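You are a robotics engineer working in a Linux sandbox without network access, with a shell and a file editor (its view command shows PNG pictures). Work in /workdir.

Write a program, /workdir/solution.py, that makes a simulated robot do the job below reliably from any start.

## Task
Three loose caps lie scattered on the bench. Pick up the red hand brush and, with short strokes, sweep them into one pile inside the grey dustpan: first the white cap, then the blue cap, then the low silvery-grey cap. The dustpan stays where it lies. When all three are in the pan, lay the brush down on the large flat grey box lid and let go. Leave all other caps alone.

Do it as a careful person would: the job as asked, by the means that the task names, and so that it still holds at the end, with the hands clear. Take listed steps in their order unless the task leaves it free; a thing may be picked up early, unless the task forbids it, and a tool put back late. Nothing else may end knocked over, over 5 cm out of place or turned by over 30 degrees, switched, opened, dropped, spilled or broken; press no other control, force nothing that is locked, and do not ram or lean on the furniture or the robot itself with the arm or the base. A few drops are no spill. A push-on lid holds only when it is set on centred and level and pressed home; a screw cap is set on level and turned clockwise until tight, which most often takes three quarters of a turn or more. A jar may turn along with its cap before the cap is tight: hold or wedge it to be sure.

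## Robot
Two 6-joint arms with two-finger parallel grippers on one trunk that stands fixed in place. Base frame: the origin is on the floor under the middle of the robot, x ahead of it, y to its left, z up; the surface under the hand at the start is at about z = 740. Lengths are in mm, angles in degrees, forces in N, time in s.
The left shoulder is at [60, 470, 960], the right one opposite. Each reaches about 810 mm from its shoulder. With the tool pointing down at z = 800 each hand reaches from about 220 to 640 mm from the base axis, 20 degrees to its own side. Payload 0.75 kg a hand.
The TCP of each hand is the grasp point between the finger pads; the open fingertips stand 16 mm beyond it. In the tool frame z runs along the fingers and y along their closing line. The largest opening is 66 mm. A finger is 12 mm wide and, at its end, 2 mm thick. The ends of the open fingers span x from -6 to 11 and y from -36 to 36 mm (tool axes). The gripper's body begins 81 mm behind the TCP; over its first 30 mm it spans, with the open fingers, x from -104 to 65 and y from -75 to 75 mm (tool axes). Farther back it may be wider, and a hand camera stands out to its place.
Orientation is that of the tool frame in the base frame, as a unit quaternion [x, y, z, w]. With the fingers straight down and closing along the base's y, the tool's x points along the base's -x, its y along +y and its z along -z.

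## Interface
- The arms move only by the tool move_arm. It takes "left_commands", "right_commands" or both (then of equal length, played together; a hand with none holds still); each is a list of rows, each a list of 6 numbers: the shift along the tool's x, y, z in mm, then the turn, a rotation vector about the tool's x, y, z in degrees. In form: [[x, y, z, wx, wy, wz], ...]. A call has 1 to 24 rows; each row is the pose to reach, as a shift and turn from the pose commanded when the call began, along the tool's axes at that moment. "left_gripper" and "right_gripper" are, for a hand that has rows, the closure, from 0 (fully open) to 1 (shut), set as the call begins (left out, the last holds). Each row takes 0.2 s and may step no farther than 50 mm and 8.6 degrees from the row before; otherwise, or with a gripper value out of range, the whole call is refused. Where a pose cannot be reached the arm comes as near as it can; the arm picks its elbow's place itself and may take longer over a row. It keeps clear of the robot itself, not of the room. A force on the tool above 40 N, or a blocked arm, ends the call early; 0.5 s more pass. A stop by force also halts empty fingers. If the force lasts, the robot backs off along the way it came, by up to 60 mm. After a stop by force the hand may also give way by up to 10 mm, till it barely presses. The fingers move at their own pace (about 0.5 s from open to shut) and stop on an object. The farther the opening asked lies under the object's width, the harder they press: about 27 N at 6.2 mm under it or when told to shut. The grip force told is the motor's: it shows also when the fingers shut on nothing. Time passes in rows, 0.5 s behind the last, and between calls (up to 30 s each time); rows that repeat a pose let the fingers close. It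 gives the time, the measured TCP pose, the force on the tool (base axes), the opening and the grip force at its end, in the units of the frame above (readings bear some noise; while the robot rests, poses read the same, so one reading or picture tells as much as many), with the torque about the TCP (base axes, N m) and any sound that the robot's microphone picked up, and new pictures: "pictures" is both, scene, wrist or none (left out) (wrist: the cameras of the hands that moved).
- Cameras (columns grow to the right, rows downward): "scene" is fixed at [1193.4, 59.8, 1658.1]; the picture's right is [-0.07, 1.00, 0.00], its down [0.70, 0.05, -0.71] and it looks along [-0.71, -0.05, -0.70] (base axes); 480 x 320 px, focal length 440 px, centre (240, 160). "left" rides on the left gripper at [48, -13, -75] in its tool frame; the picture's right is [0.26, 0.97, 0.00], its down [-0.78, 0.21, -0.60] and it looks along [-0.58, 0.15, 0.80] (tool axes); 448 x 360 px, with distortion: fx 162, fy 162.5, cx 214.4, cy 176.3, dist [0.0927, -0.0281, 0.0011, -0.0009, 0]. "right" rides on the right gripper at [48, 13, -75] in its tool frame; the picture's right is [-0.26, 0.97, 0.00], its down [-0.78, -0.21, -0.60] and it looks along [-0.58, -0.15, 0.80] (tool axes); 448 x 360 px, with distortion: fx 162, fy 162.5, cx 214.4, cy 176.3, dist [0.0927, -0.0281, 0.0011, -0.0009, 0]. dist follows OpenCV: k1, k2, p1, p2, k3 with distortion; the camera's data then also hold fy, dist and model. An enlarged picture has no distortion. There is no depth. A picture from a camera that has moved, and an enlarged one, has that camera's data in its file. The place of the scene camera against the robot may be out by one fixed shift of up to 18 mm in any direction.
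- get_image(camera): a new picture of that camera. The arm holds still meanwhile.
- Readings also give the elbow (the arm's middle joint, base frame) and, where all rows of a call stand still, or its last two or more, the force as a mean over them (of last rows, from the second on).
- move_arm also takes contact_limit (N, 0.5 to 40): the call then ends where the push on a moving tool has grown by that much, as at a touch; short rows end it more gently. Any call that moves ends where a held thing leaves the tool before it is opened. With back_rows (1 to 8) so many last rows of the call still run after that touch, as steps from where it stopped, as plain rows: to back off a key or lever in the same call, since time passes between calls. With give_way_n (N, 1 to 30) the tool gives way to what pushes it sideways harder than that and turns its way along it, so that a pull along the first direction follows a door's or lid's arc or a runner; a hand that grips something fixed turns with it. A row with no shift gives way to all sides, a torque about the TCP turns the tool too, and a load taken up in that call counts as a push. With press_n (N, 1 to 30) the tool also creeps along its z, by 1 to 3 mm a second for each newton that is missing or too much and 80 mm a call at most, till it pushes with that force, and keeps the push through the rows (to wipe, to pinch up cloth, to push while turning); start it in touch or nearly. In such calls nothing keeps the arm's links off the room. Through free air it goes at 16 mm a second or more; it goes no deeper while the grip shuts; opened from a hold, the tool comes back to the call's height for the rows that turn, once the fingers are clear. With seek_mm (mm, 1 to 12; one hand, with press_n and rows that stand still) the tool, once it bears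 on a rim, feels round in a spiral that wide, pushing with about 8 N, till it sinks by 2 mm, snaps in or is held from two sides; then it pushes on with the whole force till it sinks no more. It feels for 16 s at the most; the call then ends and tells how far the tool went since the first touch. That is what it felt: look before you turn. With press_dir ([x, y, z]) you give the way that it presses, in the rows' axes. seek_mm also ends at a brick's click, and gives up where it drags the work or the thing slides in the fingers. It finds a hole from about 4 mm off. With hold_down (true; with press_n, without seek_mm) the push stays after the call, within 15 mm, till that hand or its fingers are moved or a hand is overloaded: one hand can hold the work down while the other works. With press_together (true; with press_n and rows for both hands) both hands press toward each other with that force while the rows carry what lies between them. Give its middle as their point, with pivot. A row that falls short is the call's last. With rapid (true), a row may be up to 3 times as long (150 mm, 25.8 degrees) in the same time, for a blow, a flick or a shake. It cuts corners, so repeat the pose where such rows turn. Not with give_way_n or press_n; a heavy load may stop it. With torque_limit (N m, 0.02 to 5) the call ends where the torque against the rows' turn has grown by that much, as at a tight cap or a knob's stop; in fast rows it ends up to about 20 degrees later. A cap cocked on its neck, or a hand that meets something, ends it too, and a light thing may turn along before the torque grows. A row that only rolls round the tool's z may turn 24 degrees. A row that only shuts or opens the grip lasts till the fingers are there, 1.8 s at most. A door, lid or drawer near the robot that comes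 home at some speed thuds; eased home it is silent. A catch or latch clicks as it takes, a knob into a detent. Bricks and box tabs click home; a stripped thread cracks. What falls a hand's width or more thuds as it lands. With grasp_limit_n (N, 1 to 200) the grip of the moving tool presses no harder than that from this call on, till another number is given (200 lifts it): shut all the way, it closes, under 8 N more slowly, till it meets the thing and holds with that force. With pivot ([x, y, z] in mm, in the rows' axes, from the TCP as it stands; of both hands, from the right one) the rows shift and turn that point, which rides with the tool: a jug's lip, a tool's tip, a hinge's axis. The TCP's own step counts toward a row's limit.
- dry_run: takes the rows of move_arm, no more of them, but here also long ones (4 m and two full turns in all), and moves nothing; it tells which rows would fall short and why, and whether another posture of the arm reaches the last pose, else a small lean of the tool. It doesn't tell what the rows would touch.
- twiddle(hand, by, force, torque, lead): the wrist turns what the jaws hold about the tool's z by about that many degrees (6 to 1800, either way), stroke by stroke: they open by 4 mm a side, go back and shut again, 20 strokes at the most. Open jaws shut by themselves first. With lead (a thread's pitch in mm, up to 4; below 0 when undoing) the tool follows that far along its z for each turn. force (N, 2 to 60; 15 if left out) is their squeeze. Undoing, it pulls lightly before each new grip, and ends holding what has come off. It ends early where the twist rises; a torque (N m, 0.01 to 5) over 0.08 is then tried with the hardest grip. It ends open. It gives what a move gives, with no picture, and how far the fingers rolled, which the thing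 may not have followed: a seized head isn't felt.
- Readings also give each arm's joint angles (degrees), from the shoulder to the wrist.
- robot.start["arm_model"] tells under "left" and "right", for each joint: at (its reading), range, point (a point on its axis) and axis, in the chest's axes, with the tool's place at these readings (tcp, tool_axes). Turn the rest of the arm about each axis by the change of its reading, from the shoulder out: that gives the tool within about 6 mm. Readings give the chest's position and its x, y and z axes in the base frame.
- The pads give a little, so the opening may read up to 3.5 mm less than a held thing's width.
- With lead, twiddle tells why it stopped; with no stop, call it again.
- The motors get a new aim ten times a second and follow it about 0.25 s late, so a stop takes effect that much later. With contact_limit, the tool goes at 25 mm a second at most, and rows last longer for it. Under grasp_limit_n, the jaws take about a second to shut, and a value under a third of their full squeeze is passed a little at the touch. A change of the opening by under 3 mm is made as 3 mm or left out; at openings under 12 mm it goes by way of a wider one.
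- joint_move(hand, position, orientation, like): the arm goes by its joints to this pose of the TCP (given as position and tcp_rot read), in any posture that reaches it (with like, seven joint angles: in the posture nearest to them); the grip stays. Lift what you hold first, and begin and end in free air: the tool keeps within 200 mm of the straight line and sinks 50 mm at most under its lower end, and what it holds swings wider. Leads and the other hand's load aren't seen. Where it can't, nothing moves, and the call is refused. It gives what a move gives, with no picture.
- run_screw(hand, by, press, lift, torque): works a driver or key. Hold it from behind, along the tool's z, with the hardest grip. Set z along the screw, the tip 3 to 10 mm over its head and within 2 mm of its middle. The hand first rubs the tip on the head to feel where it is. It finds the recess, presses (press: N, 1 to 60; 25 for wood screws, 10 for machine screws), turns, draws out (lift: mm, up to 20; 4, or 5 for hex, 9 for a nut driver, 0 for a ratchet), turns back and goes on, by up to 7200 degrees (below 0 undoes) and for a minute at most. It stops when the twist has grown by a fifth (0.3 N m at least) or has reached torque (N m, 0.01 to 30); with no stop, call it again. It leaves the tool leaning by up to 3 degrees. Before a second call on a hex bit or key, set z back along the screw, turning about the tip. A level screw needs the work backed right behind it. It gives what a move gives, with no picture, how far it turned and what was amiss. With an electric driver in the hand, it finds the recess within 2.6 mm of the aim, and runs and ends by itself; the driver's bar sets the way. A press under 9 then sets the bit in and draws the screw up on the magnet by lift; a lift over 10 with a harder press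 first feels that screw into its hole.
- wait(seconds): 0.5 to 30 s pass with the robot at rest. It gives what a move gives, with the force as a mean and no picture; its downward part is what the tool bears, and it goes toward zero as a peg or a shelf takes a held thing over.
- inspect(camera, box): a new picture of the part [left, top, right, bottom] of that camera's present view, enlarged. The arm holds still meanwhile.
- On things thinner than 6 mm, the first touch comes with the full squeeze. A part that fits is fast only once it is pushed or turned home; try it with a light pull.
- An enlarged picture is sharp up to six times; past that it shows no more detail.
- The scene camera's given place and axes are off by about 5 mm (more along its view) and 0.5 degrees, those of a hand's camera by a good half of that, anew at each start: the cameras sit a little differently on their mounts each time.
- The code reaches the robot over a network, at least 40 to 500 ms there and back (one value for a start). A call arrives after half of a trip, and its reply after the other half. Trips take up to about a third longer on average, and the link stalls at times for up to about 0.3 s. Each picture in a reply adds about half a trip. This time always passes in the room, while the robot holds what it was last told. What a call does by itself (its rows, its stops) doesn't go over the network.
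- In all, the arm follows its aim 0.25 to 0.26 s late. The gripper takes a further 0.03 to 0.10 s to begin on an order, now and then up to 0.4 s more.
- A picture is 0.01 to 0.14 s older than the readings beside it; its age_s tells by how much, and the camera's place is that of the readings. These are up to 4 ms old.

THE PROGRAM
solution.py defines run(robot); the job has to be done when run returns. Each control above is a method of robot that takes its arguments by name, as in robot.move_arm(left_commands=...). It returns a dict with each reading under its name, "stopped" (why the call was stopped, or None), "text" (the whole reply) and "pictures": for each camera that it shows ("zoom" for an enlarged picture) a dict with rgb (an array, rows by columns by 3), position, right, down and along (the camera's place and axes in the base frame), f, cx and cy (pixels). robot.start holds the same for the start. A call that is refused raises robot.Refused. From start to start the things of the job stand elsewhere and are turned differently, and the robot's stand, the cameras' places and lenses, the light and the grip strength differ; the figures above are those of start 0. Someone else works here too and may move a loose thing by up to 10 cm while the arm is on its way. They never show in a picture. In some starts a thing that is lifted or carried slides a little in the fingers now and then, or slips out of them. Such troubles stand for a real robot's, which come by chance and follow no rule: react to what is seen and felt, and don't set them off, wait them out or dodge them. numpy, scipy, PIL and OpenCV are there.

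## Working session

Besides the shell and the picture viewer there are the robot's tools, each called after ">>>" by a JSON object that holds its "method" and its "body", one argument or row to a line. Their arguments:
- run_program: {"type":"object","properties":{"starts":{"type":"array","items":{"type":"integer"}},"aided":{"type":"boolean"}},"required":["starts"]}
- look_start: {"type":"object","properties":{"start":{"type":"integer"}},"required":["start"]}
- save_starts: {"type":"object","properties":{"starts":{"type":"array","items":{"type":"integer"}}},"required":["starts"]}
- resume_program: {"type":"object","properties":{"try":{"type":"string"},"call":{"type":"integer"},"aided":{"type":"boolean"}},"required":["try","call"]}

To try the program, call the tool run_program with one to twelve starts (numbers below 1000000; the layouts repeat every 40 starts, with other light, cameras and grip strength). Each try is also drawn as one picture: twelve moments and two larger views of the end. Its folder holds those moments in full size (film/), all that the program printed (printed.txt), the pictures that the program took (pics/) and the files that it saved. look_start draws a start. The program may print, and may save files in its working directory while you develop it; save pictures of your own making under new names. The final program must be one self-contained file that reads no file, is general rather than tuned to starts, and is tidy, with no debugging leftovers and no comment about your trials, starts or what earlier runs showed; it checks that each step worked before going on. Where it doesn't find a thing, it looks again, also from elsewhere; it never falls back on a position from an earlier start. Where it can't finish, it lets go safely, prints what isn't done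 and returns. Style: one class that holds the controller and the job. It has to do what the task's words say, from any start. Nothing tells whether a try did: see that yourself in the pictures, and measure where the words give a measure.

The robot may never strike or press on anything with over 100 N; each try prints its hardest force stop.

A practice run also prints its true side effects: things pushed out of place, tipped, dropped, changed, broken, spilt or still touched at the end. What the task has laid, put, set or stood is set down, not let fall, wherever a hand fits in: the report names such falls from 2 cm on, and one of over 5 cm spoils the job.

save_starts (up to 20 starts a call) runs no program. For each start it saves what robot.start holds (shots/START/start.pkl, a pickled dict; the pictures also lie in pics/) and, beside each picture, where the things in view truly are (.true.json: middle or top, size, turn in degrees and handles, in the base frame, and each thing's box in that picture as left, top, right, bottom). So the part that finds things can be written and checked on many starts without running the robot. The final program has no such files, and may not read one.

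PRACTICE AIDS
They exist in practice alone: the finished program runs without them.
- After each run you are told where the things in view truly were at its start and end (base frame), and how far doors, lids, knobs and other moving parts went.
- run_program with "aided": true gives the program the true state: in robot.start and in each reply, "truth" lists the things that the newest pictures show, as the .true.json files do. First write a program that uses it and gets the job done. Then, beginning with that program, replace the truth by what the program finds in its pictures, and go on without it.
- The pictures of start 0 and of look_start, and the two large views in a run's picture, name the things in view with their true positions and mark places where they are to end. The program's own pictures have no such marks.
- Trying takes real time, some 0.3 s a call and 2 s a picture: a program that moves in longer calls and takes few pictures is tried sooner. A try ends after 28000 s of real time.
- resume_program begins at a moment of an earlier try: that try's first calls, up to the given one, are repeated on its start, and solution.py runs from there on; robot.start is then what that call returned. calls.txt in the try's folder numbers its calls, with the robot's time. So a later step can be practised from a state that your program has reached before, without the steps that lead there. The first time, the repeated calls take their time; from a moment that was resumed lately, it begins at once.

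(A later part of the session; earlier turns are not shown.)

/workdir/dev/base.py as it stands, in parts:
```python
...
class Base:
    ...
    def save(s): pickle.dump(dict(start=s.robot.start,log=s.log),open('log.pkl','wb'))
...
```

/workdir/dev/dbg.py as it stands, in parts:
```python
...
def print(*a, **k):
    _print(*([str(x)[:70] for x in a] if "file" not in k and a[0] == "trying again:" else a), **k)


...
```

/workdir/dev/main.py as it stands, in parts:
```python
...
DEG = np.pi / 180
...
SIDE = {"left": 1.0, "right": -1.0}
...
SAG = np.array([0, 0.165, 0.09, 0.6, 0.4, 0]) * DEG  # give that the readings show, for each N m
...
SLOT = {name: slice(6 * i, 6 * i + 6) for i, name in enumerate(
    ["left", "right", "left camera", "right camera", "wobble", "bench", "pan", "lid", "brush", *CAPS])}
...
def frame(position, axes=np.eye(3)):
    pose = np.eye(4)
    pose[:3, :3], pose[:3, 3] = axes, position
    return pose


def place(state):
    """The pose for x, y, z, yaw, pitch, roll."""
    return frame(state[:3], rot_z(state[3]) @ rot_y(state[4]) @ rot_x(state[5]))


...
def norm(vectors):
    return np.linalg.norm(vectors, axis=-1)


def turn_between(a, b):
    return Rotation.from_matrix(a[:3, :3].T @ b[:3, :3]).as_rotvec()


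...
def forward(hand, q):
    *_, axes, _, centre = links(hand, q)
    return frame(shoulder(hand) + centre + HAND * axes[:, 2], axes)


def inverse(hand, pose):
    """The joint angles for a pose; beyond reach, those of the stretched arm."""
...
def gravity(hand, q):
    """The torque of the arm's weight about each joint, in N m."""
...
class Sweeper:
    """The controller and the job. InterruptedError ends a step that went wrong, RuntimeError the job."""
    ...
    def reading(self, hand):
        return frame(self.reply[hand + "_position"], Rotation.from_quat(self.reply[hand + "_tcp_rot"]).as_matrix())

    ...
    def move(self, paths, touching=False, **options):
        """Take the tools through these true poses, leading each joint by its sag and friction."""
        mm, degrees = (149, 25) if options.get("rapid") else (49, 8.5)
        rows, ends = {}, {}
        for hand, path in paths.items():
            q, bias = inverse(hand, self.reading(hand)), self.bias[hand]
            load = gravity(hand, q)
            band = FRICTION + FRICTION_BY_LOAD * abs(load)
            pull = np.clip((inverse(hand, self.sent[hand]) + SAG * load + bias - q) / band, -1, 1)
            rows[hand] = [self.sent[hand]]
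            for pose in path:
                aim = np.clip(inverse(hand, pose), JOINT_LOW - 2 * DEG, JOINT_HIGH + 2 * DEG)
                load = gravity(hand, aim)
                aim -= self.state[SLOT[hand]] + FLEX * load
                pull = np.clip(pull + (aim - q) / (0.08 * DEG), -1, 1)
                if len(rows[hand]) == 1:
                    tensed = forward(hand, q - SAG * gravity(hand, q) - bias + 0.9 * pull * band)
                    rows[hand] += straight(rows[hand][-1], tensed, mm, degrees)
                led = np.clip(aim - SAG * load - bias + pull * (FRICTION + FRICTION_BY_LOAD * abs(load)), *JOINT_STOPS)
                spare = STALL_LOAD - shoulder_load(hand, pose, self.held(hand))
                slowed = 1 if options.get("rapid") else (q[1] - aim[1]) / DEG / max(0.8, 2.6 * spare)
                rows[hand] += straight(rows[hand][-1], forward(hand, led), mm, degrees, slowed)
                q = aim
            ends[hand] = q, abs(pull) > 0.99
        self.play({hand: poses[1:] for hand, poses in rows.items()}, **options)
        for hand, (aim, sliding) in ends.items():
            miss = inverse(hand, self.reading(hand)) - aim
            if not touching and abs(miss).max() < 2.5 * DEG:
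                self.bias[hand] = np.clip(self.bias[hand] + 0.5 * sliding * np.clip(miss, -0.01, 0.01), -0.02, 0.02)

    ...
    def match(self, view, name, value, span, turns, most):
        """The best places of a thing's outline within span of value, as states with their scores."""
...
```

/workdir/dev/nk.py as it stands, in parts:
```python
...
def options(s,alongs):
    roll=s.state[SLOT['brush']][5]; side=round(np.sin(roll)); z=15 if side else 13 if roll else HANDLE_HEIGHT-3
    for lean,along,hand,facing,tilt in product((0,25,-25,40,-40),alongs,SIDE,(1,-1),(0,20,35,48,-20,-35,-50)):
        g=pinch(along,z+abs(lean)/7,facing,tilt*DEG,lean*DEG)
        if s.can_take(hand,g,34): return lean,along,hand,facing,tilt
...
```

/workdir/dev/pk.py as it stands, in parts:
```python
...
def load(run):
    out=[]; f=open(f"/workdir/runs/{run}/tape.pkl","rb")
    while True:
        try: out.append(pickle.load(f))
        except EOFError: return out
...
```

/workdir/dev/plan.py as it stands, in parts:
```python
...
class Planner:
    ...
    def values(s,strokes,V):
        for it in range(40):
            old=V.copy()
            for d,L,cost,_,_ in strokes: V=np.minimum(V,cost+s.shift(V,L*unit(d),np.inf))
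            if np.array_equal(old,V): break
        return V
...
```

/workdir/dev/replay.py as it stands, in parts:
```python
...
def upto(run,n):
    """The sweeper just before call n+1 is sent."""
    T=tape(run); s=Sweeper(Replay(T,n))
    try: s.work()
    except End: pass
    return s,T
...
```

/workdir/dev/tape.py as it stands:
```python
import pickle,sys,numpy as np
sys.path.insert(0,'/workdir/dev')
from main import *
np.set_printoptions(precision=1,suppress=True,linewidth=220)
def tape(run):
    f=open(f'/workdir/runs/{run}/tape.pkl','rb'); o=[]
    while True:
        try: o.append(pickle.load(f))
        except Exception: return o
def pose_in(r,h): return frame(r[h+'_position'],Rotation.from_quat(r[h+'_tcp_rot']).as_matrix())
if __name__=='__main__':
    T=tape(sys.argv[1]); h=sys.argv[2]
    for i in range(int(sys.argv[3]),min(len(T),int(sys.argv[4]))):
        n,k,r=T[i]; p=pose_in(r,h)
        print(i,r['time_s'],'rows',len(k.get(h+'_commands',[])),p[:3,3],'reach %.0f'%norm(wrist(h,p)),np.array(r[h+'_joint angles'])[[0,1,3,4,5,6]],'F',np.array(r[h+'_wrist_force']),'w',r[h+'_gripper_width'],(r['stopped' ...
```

```bash
cd /workdir/dev; cat > lost.py <<'E'
import glob,os,sys,pickle
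from tape import *
def trace(run):
    T=tape(run); r=T[0][2]; sent={}; out=[]; stops={h:0 for h in SIDE}
    def rebase(h,r):
        q=inverse(h,pose_in(r,h)); sent[h]=forward(h,q-0.75*SAG*gravity(h,q))
    for h in SIDE: rebase(h,r)
    for i,(n,k,r) in enumerate(T[1:],1):
        if n=='joint_move':
            h=k['hand']
            if r['stopped']: rebase(h,r); stops[h]+=1
            else: sent[h]=frame(k['position'],Rotation.from_quat(k['orientation']).as_matrix()); stops[h]=0
            continue
        if n!='move_arm': continue
        for h in SIDE:
            rows=k.get(h+'_commands')
            if not rows: continue
            row=np.array(rows[-1]); sent[h]=sent[h]@frame(row[:3],Rotation.from_rotvec(row[3:]*DEG).as_matrix())
            if r['stopped'] or 'out of reach' in r['text']: rebase(h,r); stops[h]+=1; continue
            qs=inverse(h,sent[h]); q=inverse(h,pose_in(r,h)); e=forward(h,qs+SAG*gravity(h,q))
            out.append((i,h=='left',stops[h],len(rows),pose_in(r,h)[2,3],*((q-qs-SAG*gravity(h,q))/DEG),*(pose_in(r,h)[:3,3]-e[:3,3]),norm(turn_between(e,pose_in(r,h)))/DEG))
    return np.array(out,float)
if __name__=='__main__':
    runs=sorted(os.path.basename(os.path.dirname(p)) for p in glob.glob('/workdir/runs/*/tape.pkl'))
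    print(len(runs))
    D={}
    for run in runs[-int(sys.argv[1]):]:
        try: D[run]=trace(run)
        except Exception as e: print(run,e)
    pickle.dump(D,open('lost.pkl','wb'))
E
time OMP_NUM_THREADS=1 python lost.py 200; python - <<'E'
import pickle,numpy as np
np.set_printoptions(precision=1,suppress=True,linewidth=220)
D=pickle.load(open('/workdir/dev/lost.pkl','rb'))
A=np.vstack([d for d in D.values() if len(d)])
for name,m in (('nostop',A[:,2]==0),('after',A[:,2]>0)):
    a=A[m]; print(name,len(a))
    for p in (50,90,99,99.9,100): print(p,np.percentile(abs(a[:,5:11]),p,axis=0),np.percentile(np.linalg.norm(a[:,11:14],axis=1),p).round(1),np.percentile(a[:,14],p).round(1))
for run,d in D.items():
    if len(d) and (d[:,2]>0).any():
        a=d[d[:,2]>0]; pos=np.linalg.norm(a[:,11:14],axis=1)
        print(run,len(a),'stops',a[:,2].max(),'pos med %.0f p90 %.0f max %.0f rot med %.1f'%(np.median(pos),np.percentile(pos,90),pos.max(),np.median(a[:,14])))
E
```

```text
307
nostop 40554
50 [0.1 1.  0.4 0.2 0.3 0.2] 7.4 0.9
90 [0.3 1.6 1.  0.6 0.6 0.6] 15.2 1.6
99 [0.6 2.2 1.8 1.1 1.  1.2] 23.0 2.3
99.9 [1.  2.7 2.6 1.8 1.4 1.9] 29.1 2.9
100 [2.  4.6 3.5 3.4 2.1 3.8] 40.0 7.2
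after 6694
50 [0.1 1.1 0.5 0.3 0.3 0.3] 8.2 1.0
90 [0.4 1.9 1.4 0.8 0.9 0.9] 17.4 1.8
99 [0.7 3.3 2.8 1.5 1.8 1.9] 32.3 3.5
99.9 [2.5 4.8 4.4 3.1 2.6 2.9] 69.6 5.4
100 [4.7 5.6 4.8 3.9 3.4 3.2] 73.7 5.7
057_start117 413 stops 6.0 pos med 8 p90 17 max 33 rot med 1.0
057_start44 27 stops 2.0 pos med 11 p90 18 max 27 rot med 1.2
057_start84 349 stops 9.0 pos med 8 p90 19 max 30 rot med 1.2
058_start289 158 stops 4.0 pos med 6 p90 11 max 22 rot med 1.0
058_start291 20 stops 1.0 pos med 5 p90 9 max 11 rot med 0.7
058_start294 77 stops 2.0 pos med 8 p90 14 max 31 rot med 0.9
062_start84 115 stops 2.0 pos med 8 p90 15 max 29 rot med 1.1
063_start304 45 stops 1.0 pos med 9 p90 14 max 20 rot med 0.9
065_start322 301 stops 1.0 pos med 7 p90 11 max 19 rot med 0.8
065_start332 164 stops 3.0 pos med 7 p90 13 max 20 rot med 0.9
065_start333 63 stops 1.0 pos med 6 p90 10 max 13 rot med 0.7
065_start334 272 stops 1.0 pos med 7 p90 11 max 20 rot med 0.8
075_start419 33 stops 1.0 pos med 8 p90 13 max 16 rot med 1.1
076_start506 185 stops 1.0 pos med 6 p90 11 max 17 rot med 0.9
076_start509 52 stops 2.0 pos med 6 p90 11 max 16 rot med 1.0
077_start512 16 stops 1.0 pos med 12 p90 21 max 21 rot med 1.2
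077_start515 317 stops 2.0 pos med 9 p90 17 max 26 rot med 0.9
077_start522 72 stops 1.0 pos med 8 p90 12 max 20 rot med 1.0
077_start523 89 stops 2.0 pos med 11 p90 15 max 17 rot med 1.1
077_start524 102 stops 2.0 pos med 10 p90 20 max 28 rot med 1.0
078_start525 243 stops 1.0 pos med 9 p90 16 max 25 rot med 1.0
078_start529 81 stops 1.0 pos med 7 p90 12 max 17 rot med 0.9
078_start531 235 stops 1.0 pos med 8 p90 14 max 24 rot med 0.9
079_start544 159 stops 1.0 pos med 7 p90 16 max 21 rot med 0.9
080_start552 94 stops 10.0 pos med 19 p90 27 max 32 rot med 1.9
082_start592 4 stops 2.0 pos med 7 p90 9 max 9 rot med 0.9
082_start597 44 stops 2.0 pos med 8 p90 18 max 27 rot med 0.9
082_start604 150 stops 2.0 pos med 9 p90 22 max 30 rot med 1.0
082_start644 94 stops 6.0 pos med 11 p90 21 max 31 rot med 1.0
082_start684 84 stops 1.0 pos med 8 p90 24 max 36 rot med 0.9
083_start637 120 stops 2.0 pos med 9 p90 22 max 32 rot med 0.9
083_start724 76 stops 11.0 pos med 10 p90 17 max 24 rot med 0.9
083_start764 143 stops 3.0 pos med 9 p90 26 max 41 rot med 1.1
084_start672 81 stops 1.0 pos med 10 p90 14 max 19 rot med 1.0
084_start717 178 stops 1.0 pos med 9 p90 16 max 32 rot med 0.8
084_start724 120 stops 4.0 pos med 8 p90 28 max 40 rot med 1.0
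088_start743 72 stops 2.0 pos med 9 p90 14 max 18 rot med 1.0
088_start757 245 stops 2.0 pos med 7 p90 22 max 35 rot med 1.1
088_start804 580 stops 2.0 pos med 9 p90 17 max 31 rot med 1.0
089_start757 56 stops 8.0 pos med 6 p90 9 max 15 rot med 1.0
099_start1025 4 stops 1.0 pos med 7 p90 8 max 8 rot med 0.7
100_start16 266 stops 5.0 pos med 7 p90 12 max 24 rot med 1.0
100_start22 51 stops 1.0 pos med 6 p90 10 max 15 rot med 0.9
100_start5 81 stops 1.0 pos med 9 p90 13 max 21 rot med 0.9
102_start1044 49 stops 2.0 pos med 12 p90 21 max 34 rot med 1.0
103_start2004 434 stops 4.0 pos med 10 p90 18 max 32 rot med 1.2
103_start2017 80 stops 2.0 pos med 56 p90 69 max 74 rot med 4.7
real	0m18.012s
user	0m14.579s
sys	0m2.307s
```

```bash
cd /workdir/dev; python - <<'E'
import pickle,numpy as np
np.set_printoptions(precision=1,suppress=True,linewidth=220)
D=pickle.load(open('/workdir/dev/lost.pkl','rb'))
d=D['103_start2017']; d=d[(d[:,1]==1)&(d[:,0]>138)&(d[:,0]<270)]; print(d[:,[0,2,3,4,5,6,7,8,9,10,11,12,13,14]])
d=D['080_start552']; d=d[(d[:,1]==1)&(d[:,2]>0)]; print(d[::4][:,[0,2,3,4,5,6,7,8,9,10,11,12,13,14]])
E
```

```text
[[ 139.     0.    24.   947.9   -0.2    1.6   -0.3    0.6    0.4   -0.7    0.7    0.3  -11.8    1.7]
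 [ 140.     0.    10.   928.    -0.6    0.7   -0.2   -0.3   -0.6   -0.5    2.4    0.1   -2.2    0.6]
 [ 141.     0.     6.   823.3   -0.1   -0.7   -0.3    0.1    0.1   -0.2    2.6   -1.8    3.1    0.8]
 [ 142.     0.     2.   825.2   -0.    -1.1    0.8    0.1   -0.4   -0.    -2.2    1.3    2.7    0.6]
 [ 143.     0.    13.   970.3    0.    -1.     0.7   -0.2   -0.2   -0.2   -0.9    2.9    2.6    0.5]
 [ 145.     1.    12.   976.     0.2   -1.2    0.4   -0.4    0.3   -0.4   -2.6    1.2    8.5    0.9]
 [ 146.     1.    11.   977.2   -0.2   -1.2    0.2    0.3    0.3    0.1    0.2    2.6    8.5    0.9]
 [ 147.     1.    24.  1100.8    0.1    1.3   -0.4   -0.    -0.6   -0.     6.5   -0.5   -4.9    0.3]
 [ 148.     1.     2.  1099.3    0.4    1.3   -0.4   -0.1   -0.7    0.3    6.9    0.2   -4.     0.3]
 [ 151.     1.    16.   981.4   -0.4   -1.6    0.5    0.     0.5   -0.2   -0.4    5.6   11.5    0.6]
 [ 152.     1.     6.   980.3   -0.4   -1.6    0.4    0.2    0.    -0.7    2.5    3.4   14.     1. ]
 [ 153.     1.     3.   980.1   -0.3   -1.3   -0.1    0.2    0.2   -0.6    2.1    2.4   13.8    1. ]
 [ 154.     1.    20.   975.2    0.3    1.    -0.1   -0.2   -0.     0.2   -1.2   -2.4   -8.4    0.9]
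 [ 155.     1.    19.   852.9    0.    -1.6    0.7   -0.4    0.8   -0.3   -2.5    0.9   12.5    1.1]
 [ 157.     2.    24.   982.6    0.    -1.2    0.8   -0.1   -1.    -0.2    0.3    0.4    6.     1.4]
 [ 158.     2.    12.   978.2    0.2   -1.2    0.6   -0.4   -0.5    0.3   -1.1    0.6    8.     1.1]
 [ 159.     2.    10.  1055.     0.1    1.3    0.1   -0.3   -0.2    0.1   -0.2   -2.9   -9.5    1.1]
 [ 160.     2.     3.  1055.9    0.4    0.9    0.4   -0.7   -0.5    0.3   -1.5   -2.3   -8.7    1.1]
 [ 161.     2.     5.   978.7    0.5   -0.9   -0.1   -0.8   -0.3    0.3   -1.8   -3.2    9.1    1.6]
 [ 162.     2.    21.   860.4    0.4   -1.4    0.4   -0.6    0.3   -0.5   -3.5   -2.2   12.4    1.8]
 [ 163.     2.     7.   795.    -0.2   -4.4   -1.1   -0.5    0.2    2.1   15.4  -11.7   56.     4.3]
 [ 164.     2.     3.   795.3   -0.2   -4.3   -1.1   -0.3    0.     2.4   16.3  -11.9   56.3    4.5]
 [ 165.     2.     3.   796.    -0.3   -4.3   -1.4   -0.6    0.4    2.2   16.3  -12.1   57.     4.5]
 [ 166.     2.    24.  1035.    -0.7   -3.7   -2.2    0.5    1.     2.1    4.4    1.6   46.9    4.5]
 [ 167.     2.    14.  1024.4   -0.3   -3.8   -3.    -0.4    2.6    0.9    3.6    3.    53.4    4.7]
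 [ 168.     2.     5.  1025.5   -0.3   -3.    -4.1   -0.4    2.4   -1.2    6.1   -0.6   55.8    4.7]
 [ 169.     2.     5.  1026.5    0.2   -3.4   -3.9   -0.7    2.3    0.3    1.2   -0.2   56.8    5.4]
 [ 170.     2.    24.   911.7   -0.1   -4.5   -2.5   -1.7    1.6    3.2    8.7   -6.1   65.7    4.3]
 [ 171.     2.     9.   810.    -0.4   -5.6   -1.    -0.3    0.1    2.    19.8  -12.6   69.9    5.6]
 [ 172.     2.     3.   806.9   -0.4   -5.3   -1.2   -0.6    0.3    2.3   18.9  -12.4   66.8    5.2]
 [ 173.     2.     3.   806.    -0.4   -5.2   -0.9   -0.2    0.2    2.    18.3  -12.3   65.9    5.2]
 [ 174.     2.    24.   991.6   -0.4   -2.2   -2.6    0.5    1.     2.     6.4   -5.    32.     3.7]
 [ 175.     2.    14.  1014.8   -0.2   -2.4   -2.2    0.5    2.3    0.4    4.2    0.7   30.1    3.2]
 [ 176.     2.     7.  1023.4   -0.3   -3.9   -2.1   -1.1    1.9    0.1    7.5    2.2   51.     4.8]
 [ 177.     2.     3.  1020.    -0.2   -3.7   -2.8   -1.4    2.2    0.6    8.    -0.4   53.8    5.4]
 [ 178.     2.    21.   911.6   -0.1   -4.7   -1.9   -1.1    1.3    2.6    7.6   -5.9   65.2    4.4]
 [ 179.     2.     9.   810.2   -0.3   -5.6   -0.9   -0.2   -0.     1.9   19.   -13.2   69.7    5.7]
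 [ 180.     2.     3.   807.5   -0.3   -5.4   -0.8   -0.3    0.     2.    18.1  -12.5   67.     5.3]
 [ 181.     2.     3.   806.1   -0.3   -5.2   -1.    -0.6    0.2    2.6   17.3  -12.5   65.6    5. ]
 [ 182.     2.    24.   995.1   -0.4   -2.3   -2.2    1.1    0.8    1.4    4.8   -5.1   32.1    3.7]
 [ 183.     2.    16.  1015.3   -0.2   -2.6   -2.     0.1    1.7    1.3    2.5   -1.3   31.4    3.1]
 [ 184.     2.     6.  1085.3    0.5   -2.    -2.4   -1.8    0.2    2.9    2.7   -2.    28.3    4. ]
 [ 185.     2.    15.  1115.7   -4.4   -2.3   -0.7    3.8    1.3   -3.   -10.9    5.5   14.5    4.1]
 [ 246.     2.    19.  1017.7   -0.7   -4.9   -1.3    0.1    0.7    1.9    4.7    4.1   56.8    5.1]
 [ 247.     2.    14.   922.6   -0.4   -3.4   -4.4   -0.1    3.    -1.2   10.8   -7.3   63.9    5. ]
 [ 248.     2.     8.   860.8   -0.4   -3.8   -4.2   -0.1    3.2   -0.8   13.7  -12.5   66.     5.3]
 [ 249.     2.     3.   856.    -0.3   -3.8   -3.2   -0.3    2.4   -0.5   12.5  -11.6   61.2    5.1]
 [ 250.     2.     3.   856.    -0.3   -3.8   -3.2   -0.3    2.4   -0.5   12.5  -11.6   61.2    5.1]
 [ 251.     2.    24.  1141.4   -1.5   -2.    -1.8    2.2    0.8   -0.4   -3.2    4.8   22.4    3.6]
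 [ 252.     2.     7.  1116.5   -4.2   -0.8   -1.6    3.8    1.6   -2.3   -5.4    6.    12.2    3.9]
 [ 256.     2.    19.  1018.2   -0.8   -4.8   -1.3    0.5    0.9    1.8    3.8    4.1   56.6    4.9]
 [ 257.     2.    14.   923.    -0.3   -4.    -3.3   -0.3    2.6   -0.7    9.5   -6.1   64.1    5. ]
 [ 258.     2.     8.   862.5   -0.5   -3.9   -4.4    0.1    3.4   -1.1   14.9  -12.6   67.6    5.3]
 [ 259.     2.     3.   857.2   -0.4   -3.8   -3.5    0.1    2.4   -1.    13.4  -12.6   62.3    5.1]
 [ 260.     2.     3.   856.9   -0.4   -3.8   -3.6    0.1    2.5   -1.    13.4  -12.5   62.     5. ]
 [ 261.     2.    24.  1144.    -1.4   -2.2   -1.9    1.8    1.    -0.4   -3.9    5.9   24.8    3.6]
 [ 262.     2.     7.  1115.3   -4.5   -1.    -1.2    3.9    1.3   -2.9   -6.     6.8   10.9    4. ]
 [ 267.     2.    19.  1016.6   -0.9   -4.5   -1.4    0.9    0.8    1.2    5.3    4.1   54.7    5. ]
 [ 268.     2.    14.   922.    -0.5   -3.7   -3.8   -0.     2.6   -1.3   12.    -6.    63.1    4.8]
 [ 269.     2.     8.   862.4   -0.5   -4.5   -3.1   -0.1    2.6   -0.4   14.4  -11.1   67.4    5.6]]
[[ 113.     1.    18.   948.5   -0.5    0.6   -0.5    1.1    0.1   -0.8    2.6    1.9   -1.3    0.8]
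 [ 117.     1.    10.   951.1    0.7   -0.8    0.8   -1.1    0.9    1.6   -1.6    5.     2.1    1.3]
 [ 121.     1.     3.   926.6   -0.3   -3.     1.9    0.6   -0.7   -0.8   -1.2    2.8   21.8    2.1]
 [ 125.     1.     3.   812.6   -0.4   -3.4    0.9    0.3   -0.3   -0.7    7.8    1.9   31.     3. ]
 [ 129.     1.     3.   812.4   -0.3   -0.6    0.5    0.5    0.    -0.9    0.5    2.2    4.1    0.6]
 [ 133.     1.     6.   802.2   -0.1   -3.1    0.7    0.3    0.    -0.8    5.8   -1.3   29.2    2.7]
 [ 137.     1.     2.   927.6   -0.2   -3.     1.6    0.    -0.3   -0.7   -1.4    3.1   22.6    2.1]
 [ 141.     1.    11.   911.4   -0.2   -2.8    1.3    0.1    0.    -0.6   -1.4    4.2   19.9    1.4]
 [ 145.     1.     6.   854.4    0.1   -2.6    0.8   -1.2    0.     0.9    1.9   -0.6   17.6    2.3]
 [ 149.     1.     3.   813.3   -0.1   -2.8    1.5   -2.4    0.3    1.6    3.4    3.2   17.7    2.3]
 [ 153.     1.     3.   817.6   -0.1   -0.9    1.    -1.7    0.1    1.2    0.8    3.4    4.5    1. ]
 [ 157.     1.     6.   807.6    0.    -2.8    0.7   -2.     0.4    1.1    4.7   -2.2   20.6    2.7]
 [ 161.     1.     2.   933.2    0.4   -0.5    1.2   -1.3    0.3    0.8   -3.1    4.6   -1.2    1.1]
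 [ 165.     1.    10.   929.4    0.2   -3.7    3.5   -0.5   -1.4    0.6   -2.1    4.1   17.9    1.9]
 [ 169.     1.     3.   813.5    0.3   -3.1    2.4   -1.3   -0.4    0.5    1.1    0.3   20.3    1.9]
 [ 173.     1.     3.   813.9    0.2   -1.3    2.5   -1.    -1.     0.7   -1.1    4.     2.     1. ]
 [ 177.     1.     6.   805.5    0.1   -3.1    1.2   -0.9   -0.4    0.2    3.9   -3.9   24.6    2.5]
 [ 181.     1.     2.   930.5    0.3   -4.1    3.9   -0.8   -1.4    1.    -2.5    5.1   19.4    2.1]
 [ 185.     1.    24.   909.    -0.3   -2.1    0.5    0.8    0.2   -1.1    0.6    1.5   21.8    2.2]
 [ 189.     1.    10.   959.5   -0.4    1.7   -0.5    1.3    0.4   -1.1    1.4    1.   -11.5    1.5]
 [ 193.     1.     9.   944.4   -0.4   -2.     0.6    1.1   -0.2   -1.     0.     0.9   19.4    2.3]
 [ 206.    10.     3.   835.8   -0.2   -1.8    0.6    0.7    0.1   -1.1    0.8    0.3   15.6    0.9]
 [ 210.    10.     2.   812.1   -0.     0.1   -0.2    0.1    0.2   -0.6    0.1    0.3    0.     0.5]
 [ 214.    10.    24.  1102.7    0.2    1.4   -2.1   -0.4    0.6   -0.4    7.5    1.2    3.8    0.7]]
```

```bash
cd /workdir/dev; python - <<'E'
from tape import *
T=tape('103_start2017')
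n,k,r=T[163]; print(np.array(k['left_commands'])); print(r['text']); print(r['stopped'])
E
python - <<'E'
import glob,os,re,collections,sys
sys.path.insert(0,'/workdir/dev')
from tape import *
C=collections.Counter(); ex={}
for p in sorted(glob.glob('/workdir/runs/*/tape.pkl'))[-260:]:
    run=os.path.basename(os.path.dirname(p))
    for i,(n,k,r) in enumerate(tape(run)):
        for line in r.get('text','').splitlines():
            if re.match(r'(left|right)[_ ](position|tcp_rot|wrist|moment|gripper|joint|elbow|mean)|time_s|chest|stops so far',line): continue
            key=re.sub(r'[-\d.]+','#',line)[:150]; C[key]+=1; ex[key]=(run,i,bool(r.get('stopped')))
for k,c in C.most_common(60): print(c,k,ex[k])
E
```

```text
[[ -1.6   4.    0.7  -0.6  -0.2   0.6]
 [-30.8   7.2  23.   -0.7  -1.   -0.3]
 [-51.5  10.5  39.   -0.8  -1.   -0.3]
 [-67.7  13.6  50.9  -0.9  -1.1  -0.3]
 [-79.2  16.1  59.   -0.9  -1.1  -0.3]
 [-87.6  18.1  64.7  -1.   -1.2  -0.2]
 [-87.6  18.1  64.7  -1.   -1.2  -0.2]]
time_s: 471.5
left_position: [452.8, -79.8, 795.0]
left_tcp_rot: [-0.592, 0.683, -0.31, -0.295]
left_wrist_force: [-14.9, 18.8, 30.5]
left_moment: [3.63, 0.18, 0.67]
left_gripper_width: 43.9
left_gripper_force: 0.1
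left_joint angles: [44.6, 61.5, 0.0, 54.1, 59.0, 42.3, 88.4]
left_elbow: [268.1, 264.9, 1051.2]
right_position: [330.9, -540.8, 1103.9]
right_tcp_rot: [0.163, 0.987, 0.002, 0.002]
right_wrist_force: [-2.5, 0.5, -2.5]
right_moment: [0.0, -0.26, 0.0]
right_gripper_width: 65.8
right_gripper_force: 0.1
right_joint angles: [-14.8, -14.6, 0.0, 97.3, 0.2, 97.1, 3.8]
right_elbow: [42.0, -465.0, 1265.0]
left joints allow a turn about the tool's z of: [260.0, -90.0]
chest position: [-0.3, 0.2, 960.0]
chest axes: [[1.0, 0.0, 0.0005], [0.0, 1.0, -0.0001], [-0.0005, 0.0001, 1.0]]
stops so far: 1, the hardest at 40 N
None
103 stopped in row # (left hand): the force on the tool passed its limit at # N (the readings are from after the stop); the commanded pose is now the meas ('103_start2017', 156, True)
43 left hand out of reach, approached as far as the arm can: row # (row #: joint # at its end (# is at the shoulder); short by # mm and # degrees) ('074_start475', 57, False)
37 stopped in row # (left hand): the held thing left the tool; the commanded pose is now the measured one ('103_start2017', 144, True)
32 heard: thud ('100_start5', 191, False)
17 left hand out of reach, approached as far as the arm can: row # (row #: the arm would meet the robot's body; short by # mm and # degrees) ('084_start717', 168, False)
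13 stopped in row # (right hand): the held thing left the tool; the commanded pose is now the measured one ('089_start757', 13, True)
8 stopped in row # (right hand): the force on the tool passed its limit at # N (the readings are from after the stop); the commanded pose is now the mea ('089_start757', 75, True)
7 left hand out of reach, approached as far as the arm can: row # (row #: the arm is stretched; short by # mm and # degrees) ('047_start139', 64, False)
5 heard: thud, thud ('084_start717', 158, True)
3 right hand out of reach, approached as far as the arm can: row # (row #: the arm would meet the robot's body; short by # mm and # degrees) ('058_start294', 189, False)
3 left hand out of reach, approached as far as the arm can: row # (row #: the arm can't take that pose from this posture; short by # mm and # degrees) ('082_start592', 107, False)
3 stopped in row # (left hand): the arm was blocked; the commanded pose is now the measured one ('082_start644', 176, True)
1 heard: thud, thud, thud ('053_start265', 251, True)
```

```bash
cd /workdir/dev; cat replay.py; cat rp.py | head -40
```

```text
from tape import *
from PIL import Image
class End(Exception): pass
class Replay:
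    class Refused(Exception): pass
    def __init__(s,T,upto): s.T,s.n,s.upto,s.start=T,0,upto,T[0][2]
    def __getattr__(s,name):
        def call(**k):
            if s.n>=s.upto: raise End
            s.n+=1; return s.T[s.n][2]
        return call
def upto(run,n):
    """The sweeper just before call n+1 is sent."""
    T=tape(run); s=Sweeper(Replay(T,n))
    try: s.work()
    except End: pass
    return s,T
def overlay(s,view,names,rgb,Z=3,state=None):
    state=s.state if state is None else state
    im=cv2.resize(rgb,None,fx=Z,fy=Z,interpolation=cv2.INTER_CUBIC); cam=s.camera(view,state)
    for name in names:
        pose=place(state[SLOT[name]])
        if name in CAPS: pts=np.array([29*way(a)+[0,0,CAPS[name]] for a in np.arange(0,6.28,0.3)])
        else: pts=edge_samples(name,local(pose,cam[:3,3]))[0]
        for p in project(view.lens,cam,apply(pose,pts)): cv2.circle(im,tuple(np.rint((p+0.5)*Z).astype(int).tolist()),2,(0,255,0),-1)
    return im
def show(*ims): Image.fromarray(np.hstack(ims)).save("/workdir/pics/z.png")
import sys; sys.path.insert(0,'/workdir/dev')
from tape import *
def at(T,i):
    s=Sweeper(Record(start=T[0][2])); r=T[i][2]; s.reply=r; s.holder=r['holder']; s.grip=GRIP.get(s.holder)
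    nxt=T[min(i+1,len(T)-1)][2]; s.state=nxt['state'].copy(); s.found=set(EDGES)|set(CAPS)
    return s
if __name__=='__main__':
    T=tape(sys.argv[1])
    for i in map(int,sys.argv[2:]):
        if not T[i][2].get('pictures'): print(i,'none'); continue
        s=at(T,i); v=s.view_of('left'); s.note_seat(v)
        print(i,'seat',np.array(s.seats[-1])/[DEG,1] if s.seats else None,[(r.spot.round(),round(float(r.score),2),round(float(r.light),2)) for r in s.rings(v,np.array([450,100]),np.array([790,440]))])
```

```bash
cd /workdir/dev; cat > offs.py <<'E'
import sys,inspect,textwrap,main
from replay import *
src=textwrap.dedent(inspect.getsource(Sweeper.move)).replace("        if not touching and abs","        OUT.append((self.robot.n,touching,bool(options.get('rapid')),*(self.reading(hand)[:3,3]-forward(hand,aim)[:3,3]),*(miss/DEG)))\n        if not touching and abs")
main.OUT=[]; ns={}; exec(src,main.__dict__,ns); Sweeper.move=ns['move']
for run in sys.argv[1:]:
    main.OUT.clear(); s,T=upto(run,len(tape(run))-1)
    a=np.array(main.OUT,float); np.save(f'/tmp/off_{run}.npy',a); d=norm(a[:,3:6])
    print(run,len(a),s.robot.n,len(T),'p50/90/99/max',np.percentile(d,[50,90,99,100]),'worst',a[d.argmax()],flush=True)
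E
export OMP_NUM_THREADS=1; (timeout 560 python offs.py 103_start2017 103_start2001 103_start2006 103_start2008 103_start2009 103_start2012 > /tmp/o1.txt 2>&1 &  timeout 560 python offs.py 103_start2004 103_start2037 103_start2013 103_start2014 103_start2015 103_start2019 > /tmp/o2.txt 2>&1; wait); grep -v "^trying" /tmp/o1.txt /tmp/o2.txt | cut -c1-250
```

```text
/tmp/o1.txt:stopping: too many tries; not done: the white cap isn't in the pan, the blue cap isn't in the pan, the grey cap isn't in the pan, the brush isn't on the lid
/tmp/o1.txt:103_start2017 217 306 307 p50/90/99/max [ 3.1 47.5 56.6 57.6] worst [170.    0.    0.   12.   -4.5  56.2  -0.6  -3.2  -3.1  -0.9   1.6   2.9]
/tmp/o1.txt:103_start2001 150 183 184 p50/90/99/max [1.6 2.8 6.2 8.6] worst [174.    1.    0.    4.    0.4   7.6  -0.1  -0.6  -0.3   0.   -0.3   0.2]
/tmp/o1.txt:103_start2006 222 282 283 p50/90/99/max [ 2.2  5.3  9.1 12.2] worst [111.    1.    0.    1.7  -3.8  11.5   0.1  -1.   -0.1   0.1  -0.2  -0.1]
/tmp/o1.txt:103_start2008 99 113 114 p50/90/99/max [1.9 4.1 6.9 7.1] worst [85.   1.   0.   1.2 -2.8  6.4  0.  -0.4 -0.5 -0.   0.3  0.1]
/tmp/o1.txt:103_start2009 124 139 140 p50/90/99/max [2.6 4.7 7.6 7.9] worst [29.   0.   0.  -6.4 -0.3 -4.5  0.5  0.2  0.4 -0.2 -0.   0.4]
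/tmp/o1.txt:103_start2012 121 136 137 p50/90/99/max [ 2.1  3.9  7.4 11.3] worst [109.    1.    0.    3.   -3.   10.5   0.   -1.   -0.1  -1.2   0.1   1.1]
/tmp/o2.txt:103_start2004 402 556 557 p50/90/99/max [ 3.1  6.3  9.8 13.4] worst [219.    1.    0.    4.4  -4.   12.1  -0.   -1.1  -0.5   0.3   0.2   0.2]
/tmp/o2.txt:103_start2037 306 411 412 p50/90/99/max [ 2.7  6.1 10.7 13.3] worst [272.    1.    0.    0.4  -4.3  12.6   0.2  -1.1  -0.1  -0.1  -0.2   0. ]
/tmp/o2.txt:103_start2013 154 169 170 p50/90/99/max [1.8 3.6 6.7 7.9] worst [30.   0.   0.   0.6  2.  -7.6 -0.2  0.8 -0.1  0.4  0.4 -0.2]
/tmp/o2.txt:103_start2014 128 158 159 p50/90/99/max [2.  3.8 5.8 6.2] worst [20.   1.   0.   1.1  0.3  6.1 -0.1 -0.6 -0.4  0.3  0.8 -0.2]
/tmp/o2.txt:103_start2015 134 156 157 p50/90/99/max [ 2.1  4.2  7.1 10.4] worst [128.    1.    0.    2.4  -4.1   9.3   0.2  -0.9  -0.    0.8  -0.5  -0.4]
/tmp/o2.txt:103_start2019 139 162 163 p50/90/99/max [2.2 4.  9.1 9.6] worst [29.   0.   0.  -0.7 -1.1 -9.5  0.1  1.2 -0.5  0.   0.3  0.3]
```

```bash
cd /workdir/dev; python - <<'E'
import glob,os,sys
from tape import *
for p in sorted(glob.glob('/workdir/runs/*/tape.pkl'))[-290:]:
    run=os.path.basename(os.path.dirname(p)); T=tape(run)
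    for i,(n,k,r) in enumerate(T):
        for h in SIDE:
            if k.get(h+'_gripper')==1.0 and T[i-1][2][h+'_gripper_width']>40 and 'holder' in r and not r['holder']:
                P=pose_in(r,h); roll=r['state'][SLOT['brush']][5]/DEG; b=place(r['state'][SLOT['brush']])
                toward=P[:3,2]@b[:3,0]
                if P[2,0]>0.4 or toward<-0.5:
                    print(run,i,h,'x_z %.2f toward head %.2f roll %.0f z %.0f'%(P[2,0],toward,roll,P[2,3]),'w',r[h+'_gripper_width'],'F',np.array(T[i-1][2][h+'_wrist_force']),'M',T[i-1][2][h+'_moment'],'lim',k.get('grasp_limit_n'))
E
```

```text
056_start285 716 left x_z 0.53 toward head -0.48 roll 180 z 755 w 0.0 F [-8.1  4.3 28.9] M [0.56, -2.79, -0.86] lim 10.0
058_start286 113 right x_z -0.53 toward head -0.52 roll 0 z 791 w 34.0 F [2.9 6.7 5.4] M [-0.33, 0.04, -0.05] lim 200
058_start294 198 right x_z 0.51 toward head -0.46 roll 180 z 778 w 21.8 F [-11.2 -16.8  33.4] M [3.12, -2.0, 0.2] lim 10.0
058_start294 206 right x_z 0.52 toward head -0.47 roll 180 z 778 w 21.8 F [ -7.4 -16.6  29.8] M [2.69, -1.85, -0.23] lim 10.0
061_start289 109 right x_z -0.52 toward head -0.51 roll 0 z 791 w 33.9 F [2.5 2.2 5.6] M [0.01, 0.3, 0.25] lim 200
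088_start757 366 right x_z 0.61 toward head -0.56 roll 180 z 784 w 0.0 F [-2.4 -5.  30.5] M [-2.34, -2.25, 1.4] lim 10.0
089_start757 12 right x_z 0.60 toward head -0.60 roll 90 z 764 w 22.3 F [-6.4 -8.2  7.7] M [-0.02, 0.31, 0.21] lim 10.0
089_start757 44 right x_z 0.56 toward head -0.61 roll 90 z 770 w 27.4 F [ 8.9  1.4 15.6] M [-0.07, -0.75, -0.06] lim 10.0
098_start1030 79 left x_z 0.75 toward head 0.75 roll 90 z 760 w 22.1 F [-7.  -2.8  8.2] M [-0.32, 0.12, -0.15] lim 10.0
103_start2017 164 left x_z 0.77 toward head -0.77 roll 90 z 795 w 0.0 F [-14.9  18.8  30.5] M [3.63, 0.18, 0.67] lim 10.0
103_start2017 172 left x_z 0.77 toward head -0.77 roll 90 z 807 w 0.0 F [ 3.4 -1.3  4.1] M [0.13, 0.17, -0.31] lim 10.0
103_start2017 180 left x_z 0.78 toward head -0.78 roll 90 z 808 w 0.0 F [ 2.9 -2.1  4.5] M [0.13, 0.15, -0.31] lim 10.0
```

```bash
cd /workdir; cat src/e_plan.py
```

```text
    # ---------------------------------------------------------------- planning

    def terrain(self, without=()):
        """The heights of the things on the bench, cell by cell, and the room round them at each level."""
        height = np.zeros(CELLS, np.uint8)

        def paint(image, pose, x0, x1, y0, y1, value):
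            corners = apply(pose, [(x0, y0, 0), (x1, y0, 0), (x1, y1, 0), (x0, y1, 0)])[:, :2]
            cv2.fillConvexPoly(image, np.rint((corners - CORNER)[:, ::-1] / CELL * 16).astype(np.int32), value, shift=4)

        pan, caps = self.pose_of("pan"), np.zeros(CELLS, np.uint8)
        paint(height, self.pose_of("lid"), -LID_HALF[0], LID_HALF[0], -LID_HALF[1], LID_HALF[1], int(LID_HEIGHT))
        for depth, side in product(range(0, 170, 7), (1, -1)):
            paint(height, pan, depth, PAN_DEPTH, 119.5 * side, 121.5 * side, int(8 + 0.27 * depth))
        paint(height, pan, PAN_DEPTH - 3, PAN_DEPTH, -PAN_HALF, PAN_HALF, 51)
        paint(height, pan, PAN_DEPTH, PAN_LENGTH, -12, 12, 64)
        for name in CAPS.keys() - set(without):
            middle = np.rint((self.spot_of(name)[:2] - CORNER)[::-1] / CELL).astype(int).tolist()
            for image in [height] + [caps] * (name in self.swept):
                cv2.circle(image, middle, int(CAP_RADIUS / CELL), 26 if image is height else 1, -1)

        def room(blocked):
            return CELL * (np.minimum(cv2.distanceTransform(np.uint8(~blocked), cv2.DIST_L2, 5).ravel(), 400) - 0.5)

        floor = np.zeros(CELLS, np.uint8)
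        paint(floor, pan, 0, PAN_DEPTH, -PAN_HALF, PAN_HALF, 1)
        return Record(height=height.ravel(), room=np.array([room(height > level) for level in LEVELS]),
                      outside=room((height > 0) | (floor > 0)), inside=room((height > 0) & (caps == 0)))

    def edge_room(self, points):
        """How far points lie within the bench's edges."""
        at = local(self.pose_of("bench"), points)
        return np.minimum(np.minimum(at[..., 0], BENCH_DEPTH - at[..., 0]), -at[..., 1])

    def brush_room(self, land, spots, direction, height, hand="left"):
        """For each hold and each place of the cap: how much room the brush has; negative out of reach."""
        grip, cells = GRIP[hand], cells_at(spots)
        body = body_points(grip, WIDTH[hand])
        x, y = spots[:, :2].T.astype(np.float32)
        rooms = []
        for hold in HOLDS:
            brush = brush_at_cap(direction, hold, height)
            points, pose = apply(brush, body[:, :3]), brush @ grip
            levels, high = level_at(points[:, 2]), points[:, 2] > BENCH + 25
            door = np.float32(self.door_gap(pose, grip)) - x
            room = np.minimum(x + np.float32((points[:, 0] - body[:, 3])[high].min() - PLATFORM_X - 4), 3 * (door - 24))
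            for level, offset, radius in zip(levels.tolist(), cell_offsets(points).tolist(), body[:, 3].tolist()):
                if level < len(LEVELS) - 1:
                    np.minimum(room, land.room[level].take(cells + offset, mode="clip") - radius, out=room)
            (wx, wy, wz), (zx, zy, zz) = wrist(hand, pose).tolist(), pose[:3, 2].tolist()
            radius = np.maximum(np.hypot(x + wx, y + wy), 1)
            ex, ey = (x + wx) / radius, (y + wy) / radius
            slant = np.minimum(np.hypot(radius, wz) / 604, 1)
            droop = np.arccos(slant) - np.arctan2(wz, radius)
            bend = -(ex * zx + ey * zy) * np.sin(droop) - zz * np.cos(droop)
            room = np.minimum(room, 2 * np.minimum(float(np.sqrt(REACH ** 2 - wz ** 2)) - radius,
                                                   x + float(platform_gap(pose[:3, 3] - 55 * pose[:3, 2]))))
            outward = ex * float(np.cos(direction)) + ey * float(np.sin(direction)) > -0.3
            by_elbow = (outward & (door > 52)) * np.minimum(0.5 * (ELBOW_REACH + 4 - np.hypot(radius, wz)), 8)
            room = np.minimum(room, np.maximum(100 * (MOST_LOAD - shoulder_load(hand, pose, grip, x, y)), by_elbow))
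            hx, hy = brush[:2, 0].tolist()
            easy = (bend > 0.22) & (radius > LEAST_RADIUS + 5) & (ex * hx + ey * hy > -0.85)
            rooms.append(np.where(easy & (hand == "left" or hold[3] == 0), room + self.slack, -1))
        return np.array(rooms)

    def cap_room(self, land, spots, turn):
        """How much room a cap has at these places when it moves at this angle to the way into the pan."""
        deep = local(self.pose_of("pan"), spots)[..., 0] > PAN_LIP + 20
        room = np.where(deep | (abs(turn) < 50 * DEG), land.inside[cells_at(spots)], land.outside[cells_at(spots)])
        room = np.minimum(room - CAP_RADIUS, self.edge_room(spots) - 8)
        for name in self.swept:
            room = np.where(norm(spots - self.spot_of(name)) < 2 * CAP_RADIUS - 14, -1, room)
        return room

    @staticmethod
    def price(brush_room, cap_room, start, end, turn):
        """The price of strokes from start to end (in the pan's frame), for each hold."""
        side, along, pitch, roll = HOLDS.T[..., None]
        length = norm(end - start)
        mouth = (abs(end[:, 1]) < PAN_HALF) & (end[:, 0] < PAN_DEPTH) & (abs(turn) < 50 * DEG)
        mounts = mouth & (start[:, 0] < OVER_LIP) & (end[:, 0] > -38)
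        mounting = np.where(end[:, 0] < -12, np.inf, 1 + (start[:, 0] < -55) + 6 * turn ** 2)
        awkward = 0.9 * roll ** 2 + 0.15 * (along < 50) + 0.35 * (along > 100) + 1.2 * (pitch - 3 * DEG)
        awkward += 0.7 * (pitch == 5.5 * DEG) + (along == DIPPED) * (4 + abs(side) * np.where(pitch < 20 * DEG, 3, 0.7))
        unfit = 14 * roll ** 2 + 1.5 * (along < 50) + 8 * (pitch - 3 * DEG) + 1e3 * (along == DIPPED)
        travel = 1 + length / 200 + 0.4 * (length / 140) ** 2 + crowding(cap_room) + np.where(mounts, mounting, 0)
        return np.float32(awkward) + crowding(brush_room) + np.float32(unfit) * mounts + np.float32(travel)

    def pile_price(self, spots):
        """The price of leaving the next cap at these places: low where it adds well to the pile."""
        depth, side, _ = np.moveaxis(local(self.pose_of("pan"), spots), -1, 0)
        inside = (depth > PAN_LIP + CAP_RADIUS) & (depth < PAN_DEPTH - CAP_RADIUS) & (abs(side) < PAN_HALF - CAP_RADIUS)
        if not self.swept:
            return np.where(inside, (depth - 145) ** 2 / 350 + side ** 2 / 700, np.inf)
        apart = np.array([np.maximum(0, norm(spots - self.spot_of(name)) - 2 * CAP_RADIUS) for name in self.swept])
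        price = apart.min(0) ** 2 / 90 + apart.max(0) ** 2 / 300 + np.maximum(0, 90 - depth) ** 2 / 120
        if len(self.swept) == 1:
            price += np.maximum(0, 125 - depth) ** 2 / 900
        return np.where(inside, price, np.inf)

    def chart(self, name, land):
        """The price of the cheapest way to the pile from every place, on a 10 mm grid in the pan's frame."""
        pan = self.pose_of("pan")
        nodes = grid((-950, -950), (951, 951), 10, 0)
        world = apply(pan, nodes) * [1, 1, 0] + [0, 0, BENCH]
        used = (self.cap_room(land, world, 0) > 0) & (world[..., 1] > -300) & (norm(world - shoulder("left")) < 960)
        rows, columns = np.nonzero(used)
        number = np.full(used.shape, len(rows))
        number[used] = np.arange(len(rows))
        nodes, spots, costs, targets = nodes[used], world[used], [], []
        steps = [(a, b) for a, b in product(range(-4, 5), repeat=2) if sorted((abs(a), abs(b))) in
                 ([0, 1], [1, 4], [1, 2], [1, 1])]
        for a, b in steps:
            turn, step = np.arctan2(b, a), 10 * np.array([a, b, 0])
            direction = self.state[SLOT["pan"]][3] + turn
            brush = np.pad(self.brush_room(land, spots, direction, CAPS[name]), ((0, 0), (0, 1)))
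            cap = np.append(self.cap_room(land, spots, turn), 0)
            run_up = self.brush_room(land, spots - RUN_UP * way(direction), direction, CAPS[name])
            run = np.minimum(brush[:, :-1], run_up)
            run[DRAGS], path = brush[DRAGS, :-1], np.inf
            for count in range(1, int((LONGEST + 5) / norm(step)) + 1):
                target = number[np.clip(rows + count * a, 0, 190), np.clip(columns + count * b, 0, 190)]
                run, path = np.minimum(run, brush[:, target]), np.minimum(path, cap[target])
                if count * norm(step) > 19:
                    costs.append(self.price(run, path, nodes, nodes + count * step, turn).min(0))
                    targets.append(target)
        costs, targets = np.array(costs), np.array(targets)
        values = np.full(used.shape, 1e3, np.float32)
        values[used] = np.minimum(self.pile_price(spots), 1e3)
        for _ in range(60):
            risky = values + 0.1 * np.minimum(cv2.dilate(values, np.ones((3, 3))) - values, 20)
            better = np.minimum(values[used], (costs + np.append(risky[used], np.inf)[targets]).min(0))
            if (values[used] - better).max() < 1e-3:
                break
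            values[used] = better
        return Record(name=name, values=risky, pan=pan, things=self.landmarks(name))

    def landmarks(self, name):
        others = [self.spot_of(other) for other in (*CAPS, "lid") if other != name]
        pan = apply(self.pose_of("pan"), [(0, 120, 0), (0, -120, 0), (PAN_LENGTH, 0, 0)])
        return np.vstack([others, pan, (np.median(self.doors), 0, 0)])

    def next_stroke(self, name):
        """The best next stroke for a cap, or None if none is of use."""
        hand, land, cap, pan = self.holder, self.terrain([name]), self.spot_of(name), self.pose_of("pan")
        if not self.route or self.route.name != name or norm(self.route.things - self.landmarks(name)).max() > 10:
            self.route = self.chart(name, land)
        lengths = np.arange(0, LONGEST + 1, 5)
        start, options = np.repeat(local(pan, cap)[None], len(lengths), 0), []
        for turn in np.arange(-23, 25) * 7.5 * DEG:
            direction = self.state[SLOT["pan"]][3] + turn
            ends = cap + lengths[:, None] * way(direction)
            gap = (-CAP_RADIUS - start[0, 0]) / max(np.cos(turn), 0.1)
            inward = abs(turn) < 50 * DEG and start[0, 0] < OVER_LIP
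            flicks = inward and gap < LIP_GAP + 10 and abs(start[0, 1]) < PAN_HALF
            run_ups = np.array([max(RUN_UP, -FLICK_FROM - gap) if flicks else RUN_UP, RUN_UP])
            spots = np.vstack([cap - run_ups[:, None] * way(direction), ends])
            room = self.brush_room(land, spots, direction, CAPS[name], hand)
            room[DRAGS, :2] = room[DRAGS, 2:3]
            run = np.minimum.accumulate(room[:, 1:], 1)[:, 1:]
            path = self.cap_room(land, ends, turn)
            path = np.minimum.accumulate(np.where((lengths < 20) & (path > path[0] - 0.5), np.maximum(path, 12), path))
            after = np.minimum(self.value_at(ends), self.pile_price(ends))
            if hand == "right":
                after = np.minimum(after, 200) + np.maximum(0, from_shoulder("left", ends) - EASY_SWEEP + 30) / 5
            price = self.price(run, path, start, local(pan, ends), turn) + after + 1.5 * flicks * (room[:, :1] < 8)
            price += self.doubts[:, None]
            price[:, lengths < 15] = np.inf
            for h, k in zip(*np.unravel_index(np.argsort(price, None)[:4], price.shape)):
                options.append(Record(price=price[h, k], direction=direction, hold=HOLDS[h], length=lengths[k], gap=gap,
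                                      run_up=0 if DRAGS[h] else run_ups[int(room[h, 0] < 8)], start=cap, drags=DRAGS[h],
                                      mounts=inward and gap < lengths[k] and self.in_pan(ends[k], OVER_LIP), name=name))
        for stroke in sorted(options, key=lambda option: option.price):
            if stroke.price >= min(self.pile_price(cap) - 0.5, 500):
                break
            ends = [self.stroke_pose(name, stroke, at) for at in (-stroke.run_up, stroke.length)]
            if all(reachable(hand, tipped(pose, slack), self.grip, np.inf) for pose in ends for slack in (0, 3 * DEG)):
                return stroke
        return None

    def learn(self, stroke, cap):
        """Make the place that a stroke began at as dear as it proved to be, and doubt a hold that missed the cap."""
        nodes = apply(self.route.pan, grid((-950, -950), (951, 951), 10, 0))
        near = norm((nodes - stroke.start)[..., :2]) < 11
        if self.holder == "left":
            self.route.values[near] = np.maximum(self.route.values[near], stroke.price)
        missed = norm(cap - stroke.start) < min(0.4 * stroke.length, 12) and not stroke.mounts
        missed |= stroke.mounts and stroke.gap < LIP_GAP + 10 and not self.in_pan(cap, OVER_LIP)
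        alike = (HOLDS[:, 2:] == stroke.hold[2:]).sum(1) + (HOLDS[:, 1] == stroke.hold[1])
        self.doubts = self.doubts + alike ** 2 / 6 if missed else self.doubts / 2

    def value_at(self, spots):
        """The chart's price at these places; a dead end next door counts as dear, not as endless."""
        at = local(self.route.pan, spots)[:, 1::-1] / 10 + 95
        corners = np.floor(at).astype(int)[:, None] + np.array(list(product((0, 1), repeat=2)))
        values = self.route.values[corners[..., 1].clip(0, 190), corners[..., 0].clip(0, 190)]
        weights = np.prod(1 - abs(at[:, None] - corners), -1)
        return (np.minimum(values, values.min(1, keepdims=True) + 25) * weights).sum(1)

    def in_pan(self, spot, least):
        depth, side, _ = local(self.pose_of("pan"), spot)
        return bool(least < depth < PAN_DEPTH and abs(side) < PAN_HALF)

    def free_spot(self, grips, near, margin=20):
        """A pose in which the brush stands clear on the bench and can be held by each (hand, grip).

        Its bristles keep the margin from the bench's edges.
        """
        land, options = self.terrain(), []
        spots = grid((260, -260), (700, 560), 20, BENCH).reshape(-1, 3)
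        body = np.vstack([body_points(grip, 66) for _, grip in grips])
        for heading in np.arange(0, 360, 15) * DEG:
            points = spots[:, None] + body[:, :3] @ rot_z(heading).T
            levels = level_at(points[0, :, 2])
            room = np.where(levels == 0, land.outside[cells_at(points)], land.room[levels, cells_at(points)])
            room = (np.minimum(room, points[..., 0] - PLATFORM_X) - body[:, 3]).min(1)
            edge = self.edge_room(points[:, levels == 0]).min(1)
            room = np.minimum(room, edge - margin)
            price = 2 * crowding(room - 10) + np.maximum(0, 70 - room) / 30 + np.maximum(0, 100 - edge) / 25
            price += np.maximum(0, PLATFORM_X + 165 - points[:, levels == 0, 0].min(1)) / 50  # room to topple
            apart = norm(points[:, body[:, 1] == 0, None, :2] - [self.spot_of(name)[:2] for name in CAPS])
            price += np.maximum(0, 100 - apart.min((1, 2))) / 30  # a toppling brush would fling a cap away
            price += norm(spots - near[:3, 3]) / 250 + abs(wrap(heading - np.arctan2(near[1, 0], near[0, 0]))) / 2
            options += [(p, frame(spot, rot_z(heading))) for p, spot in zip(price, spots) if np.isfinite(p)]
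        for _, pose in sorted(options, key=lambda option: option[0]):
            if all(reachable(hand, shifted(pose @ held, 12 * way(a * DEG)), grip) for hand, grip in grips
                   for held in (grip, eased(hand, grip)) for a in range(0, 360, 90)):
                return pose
        return None
```

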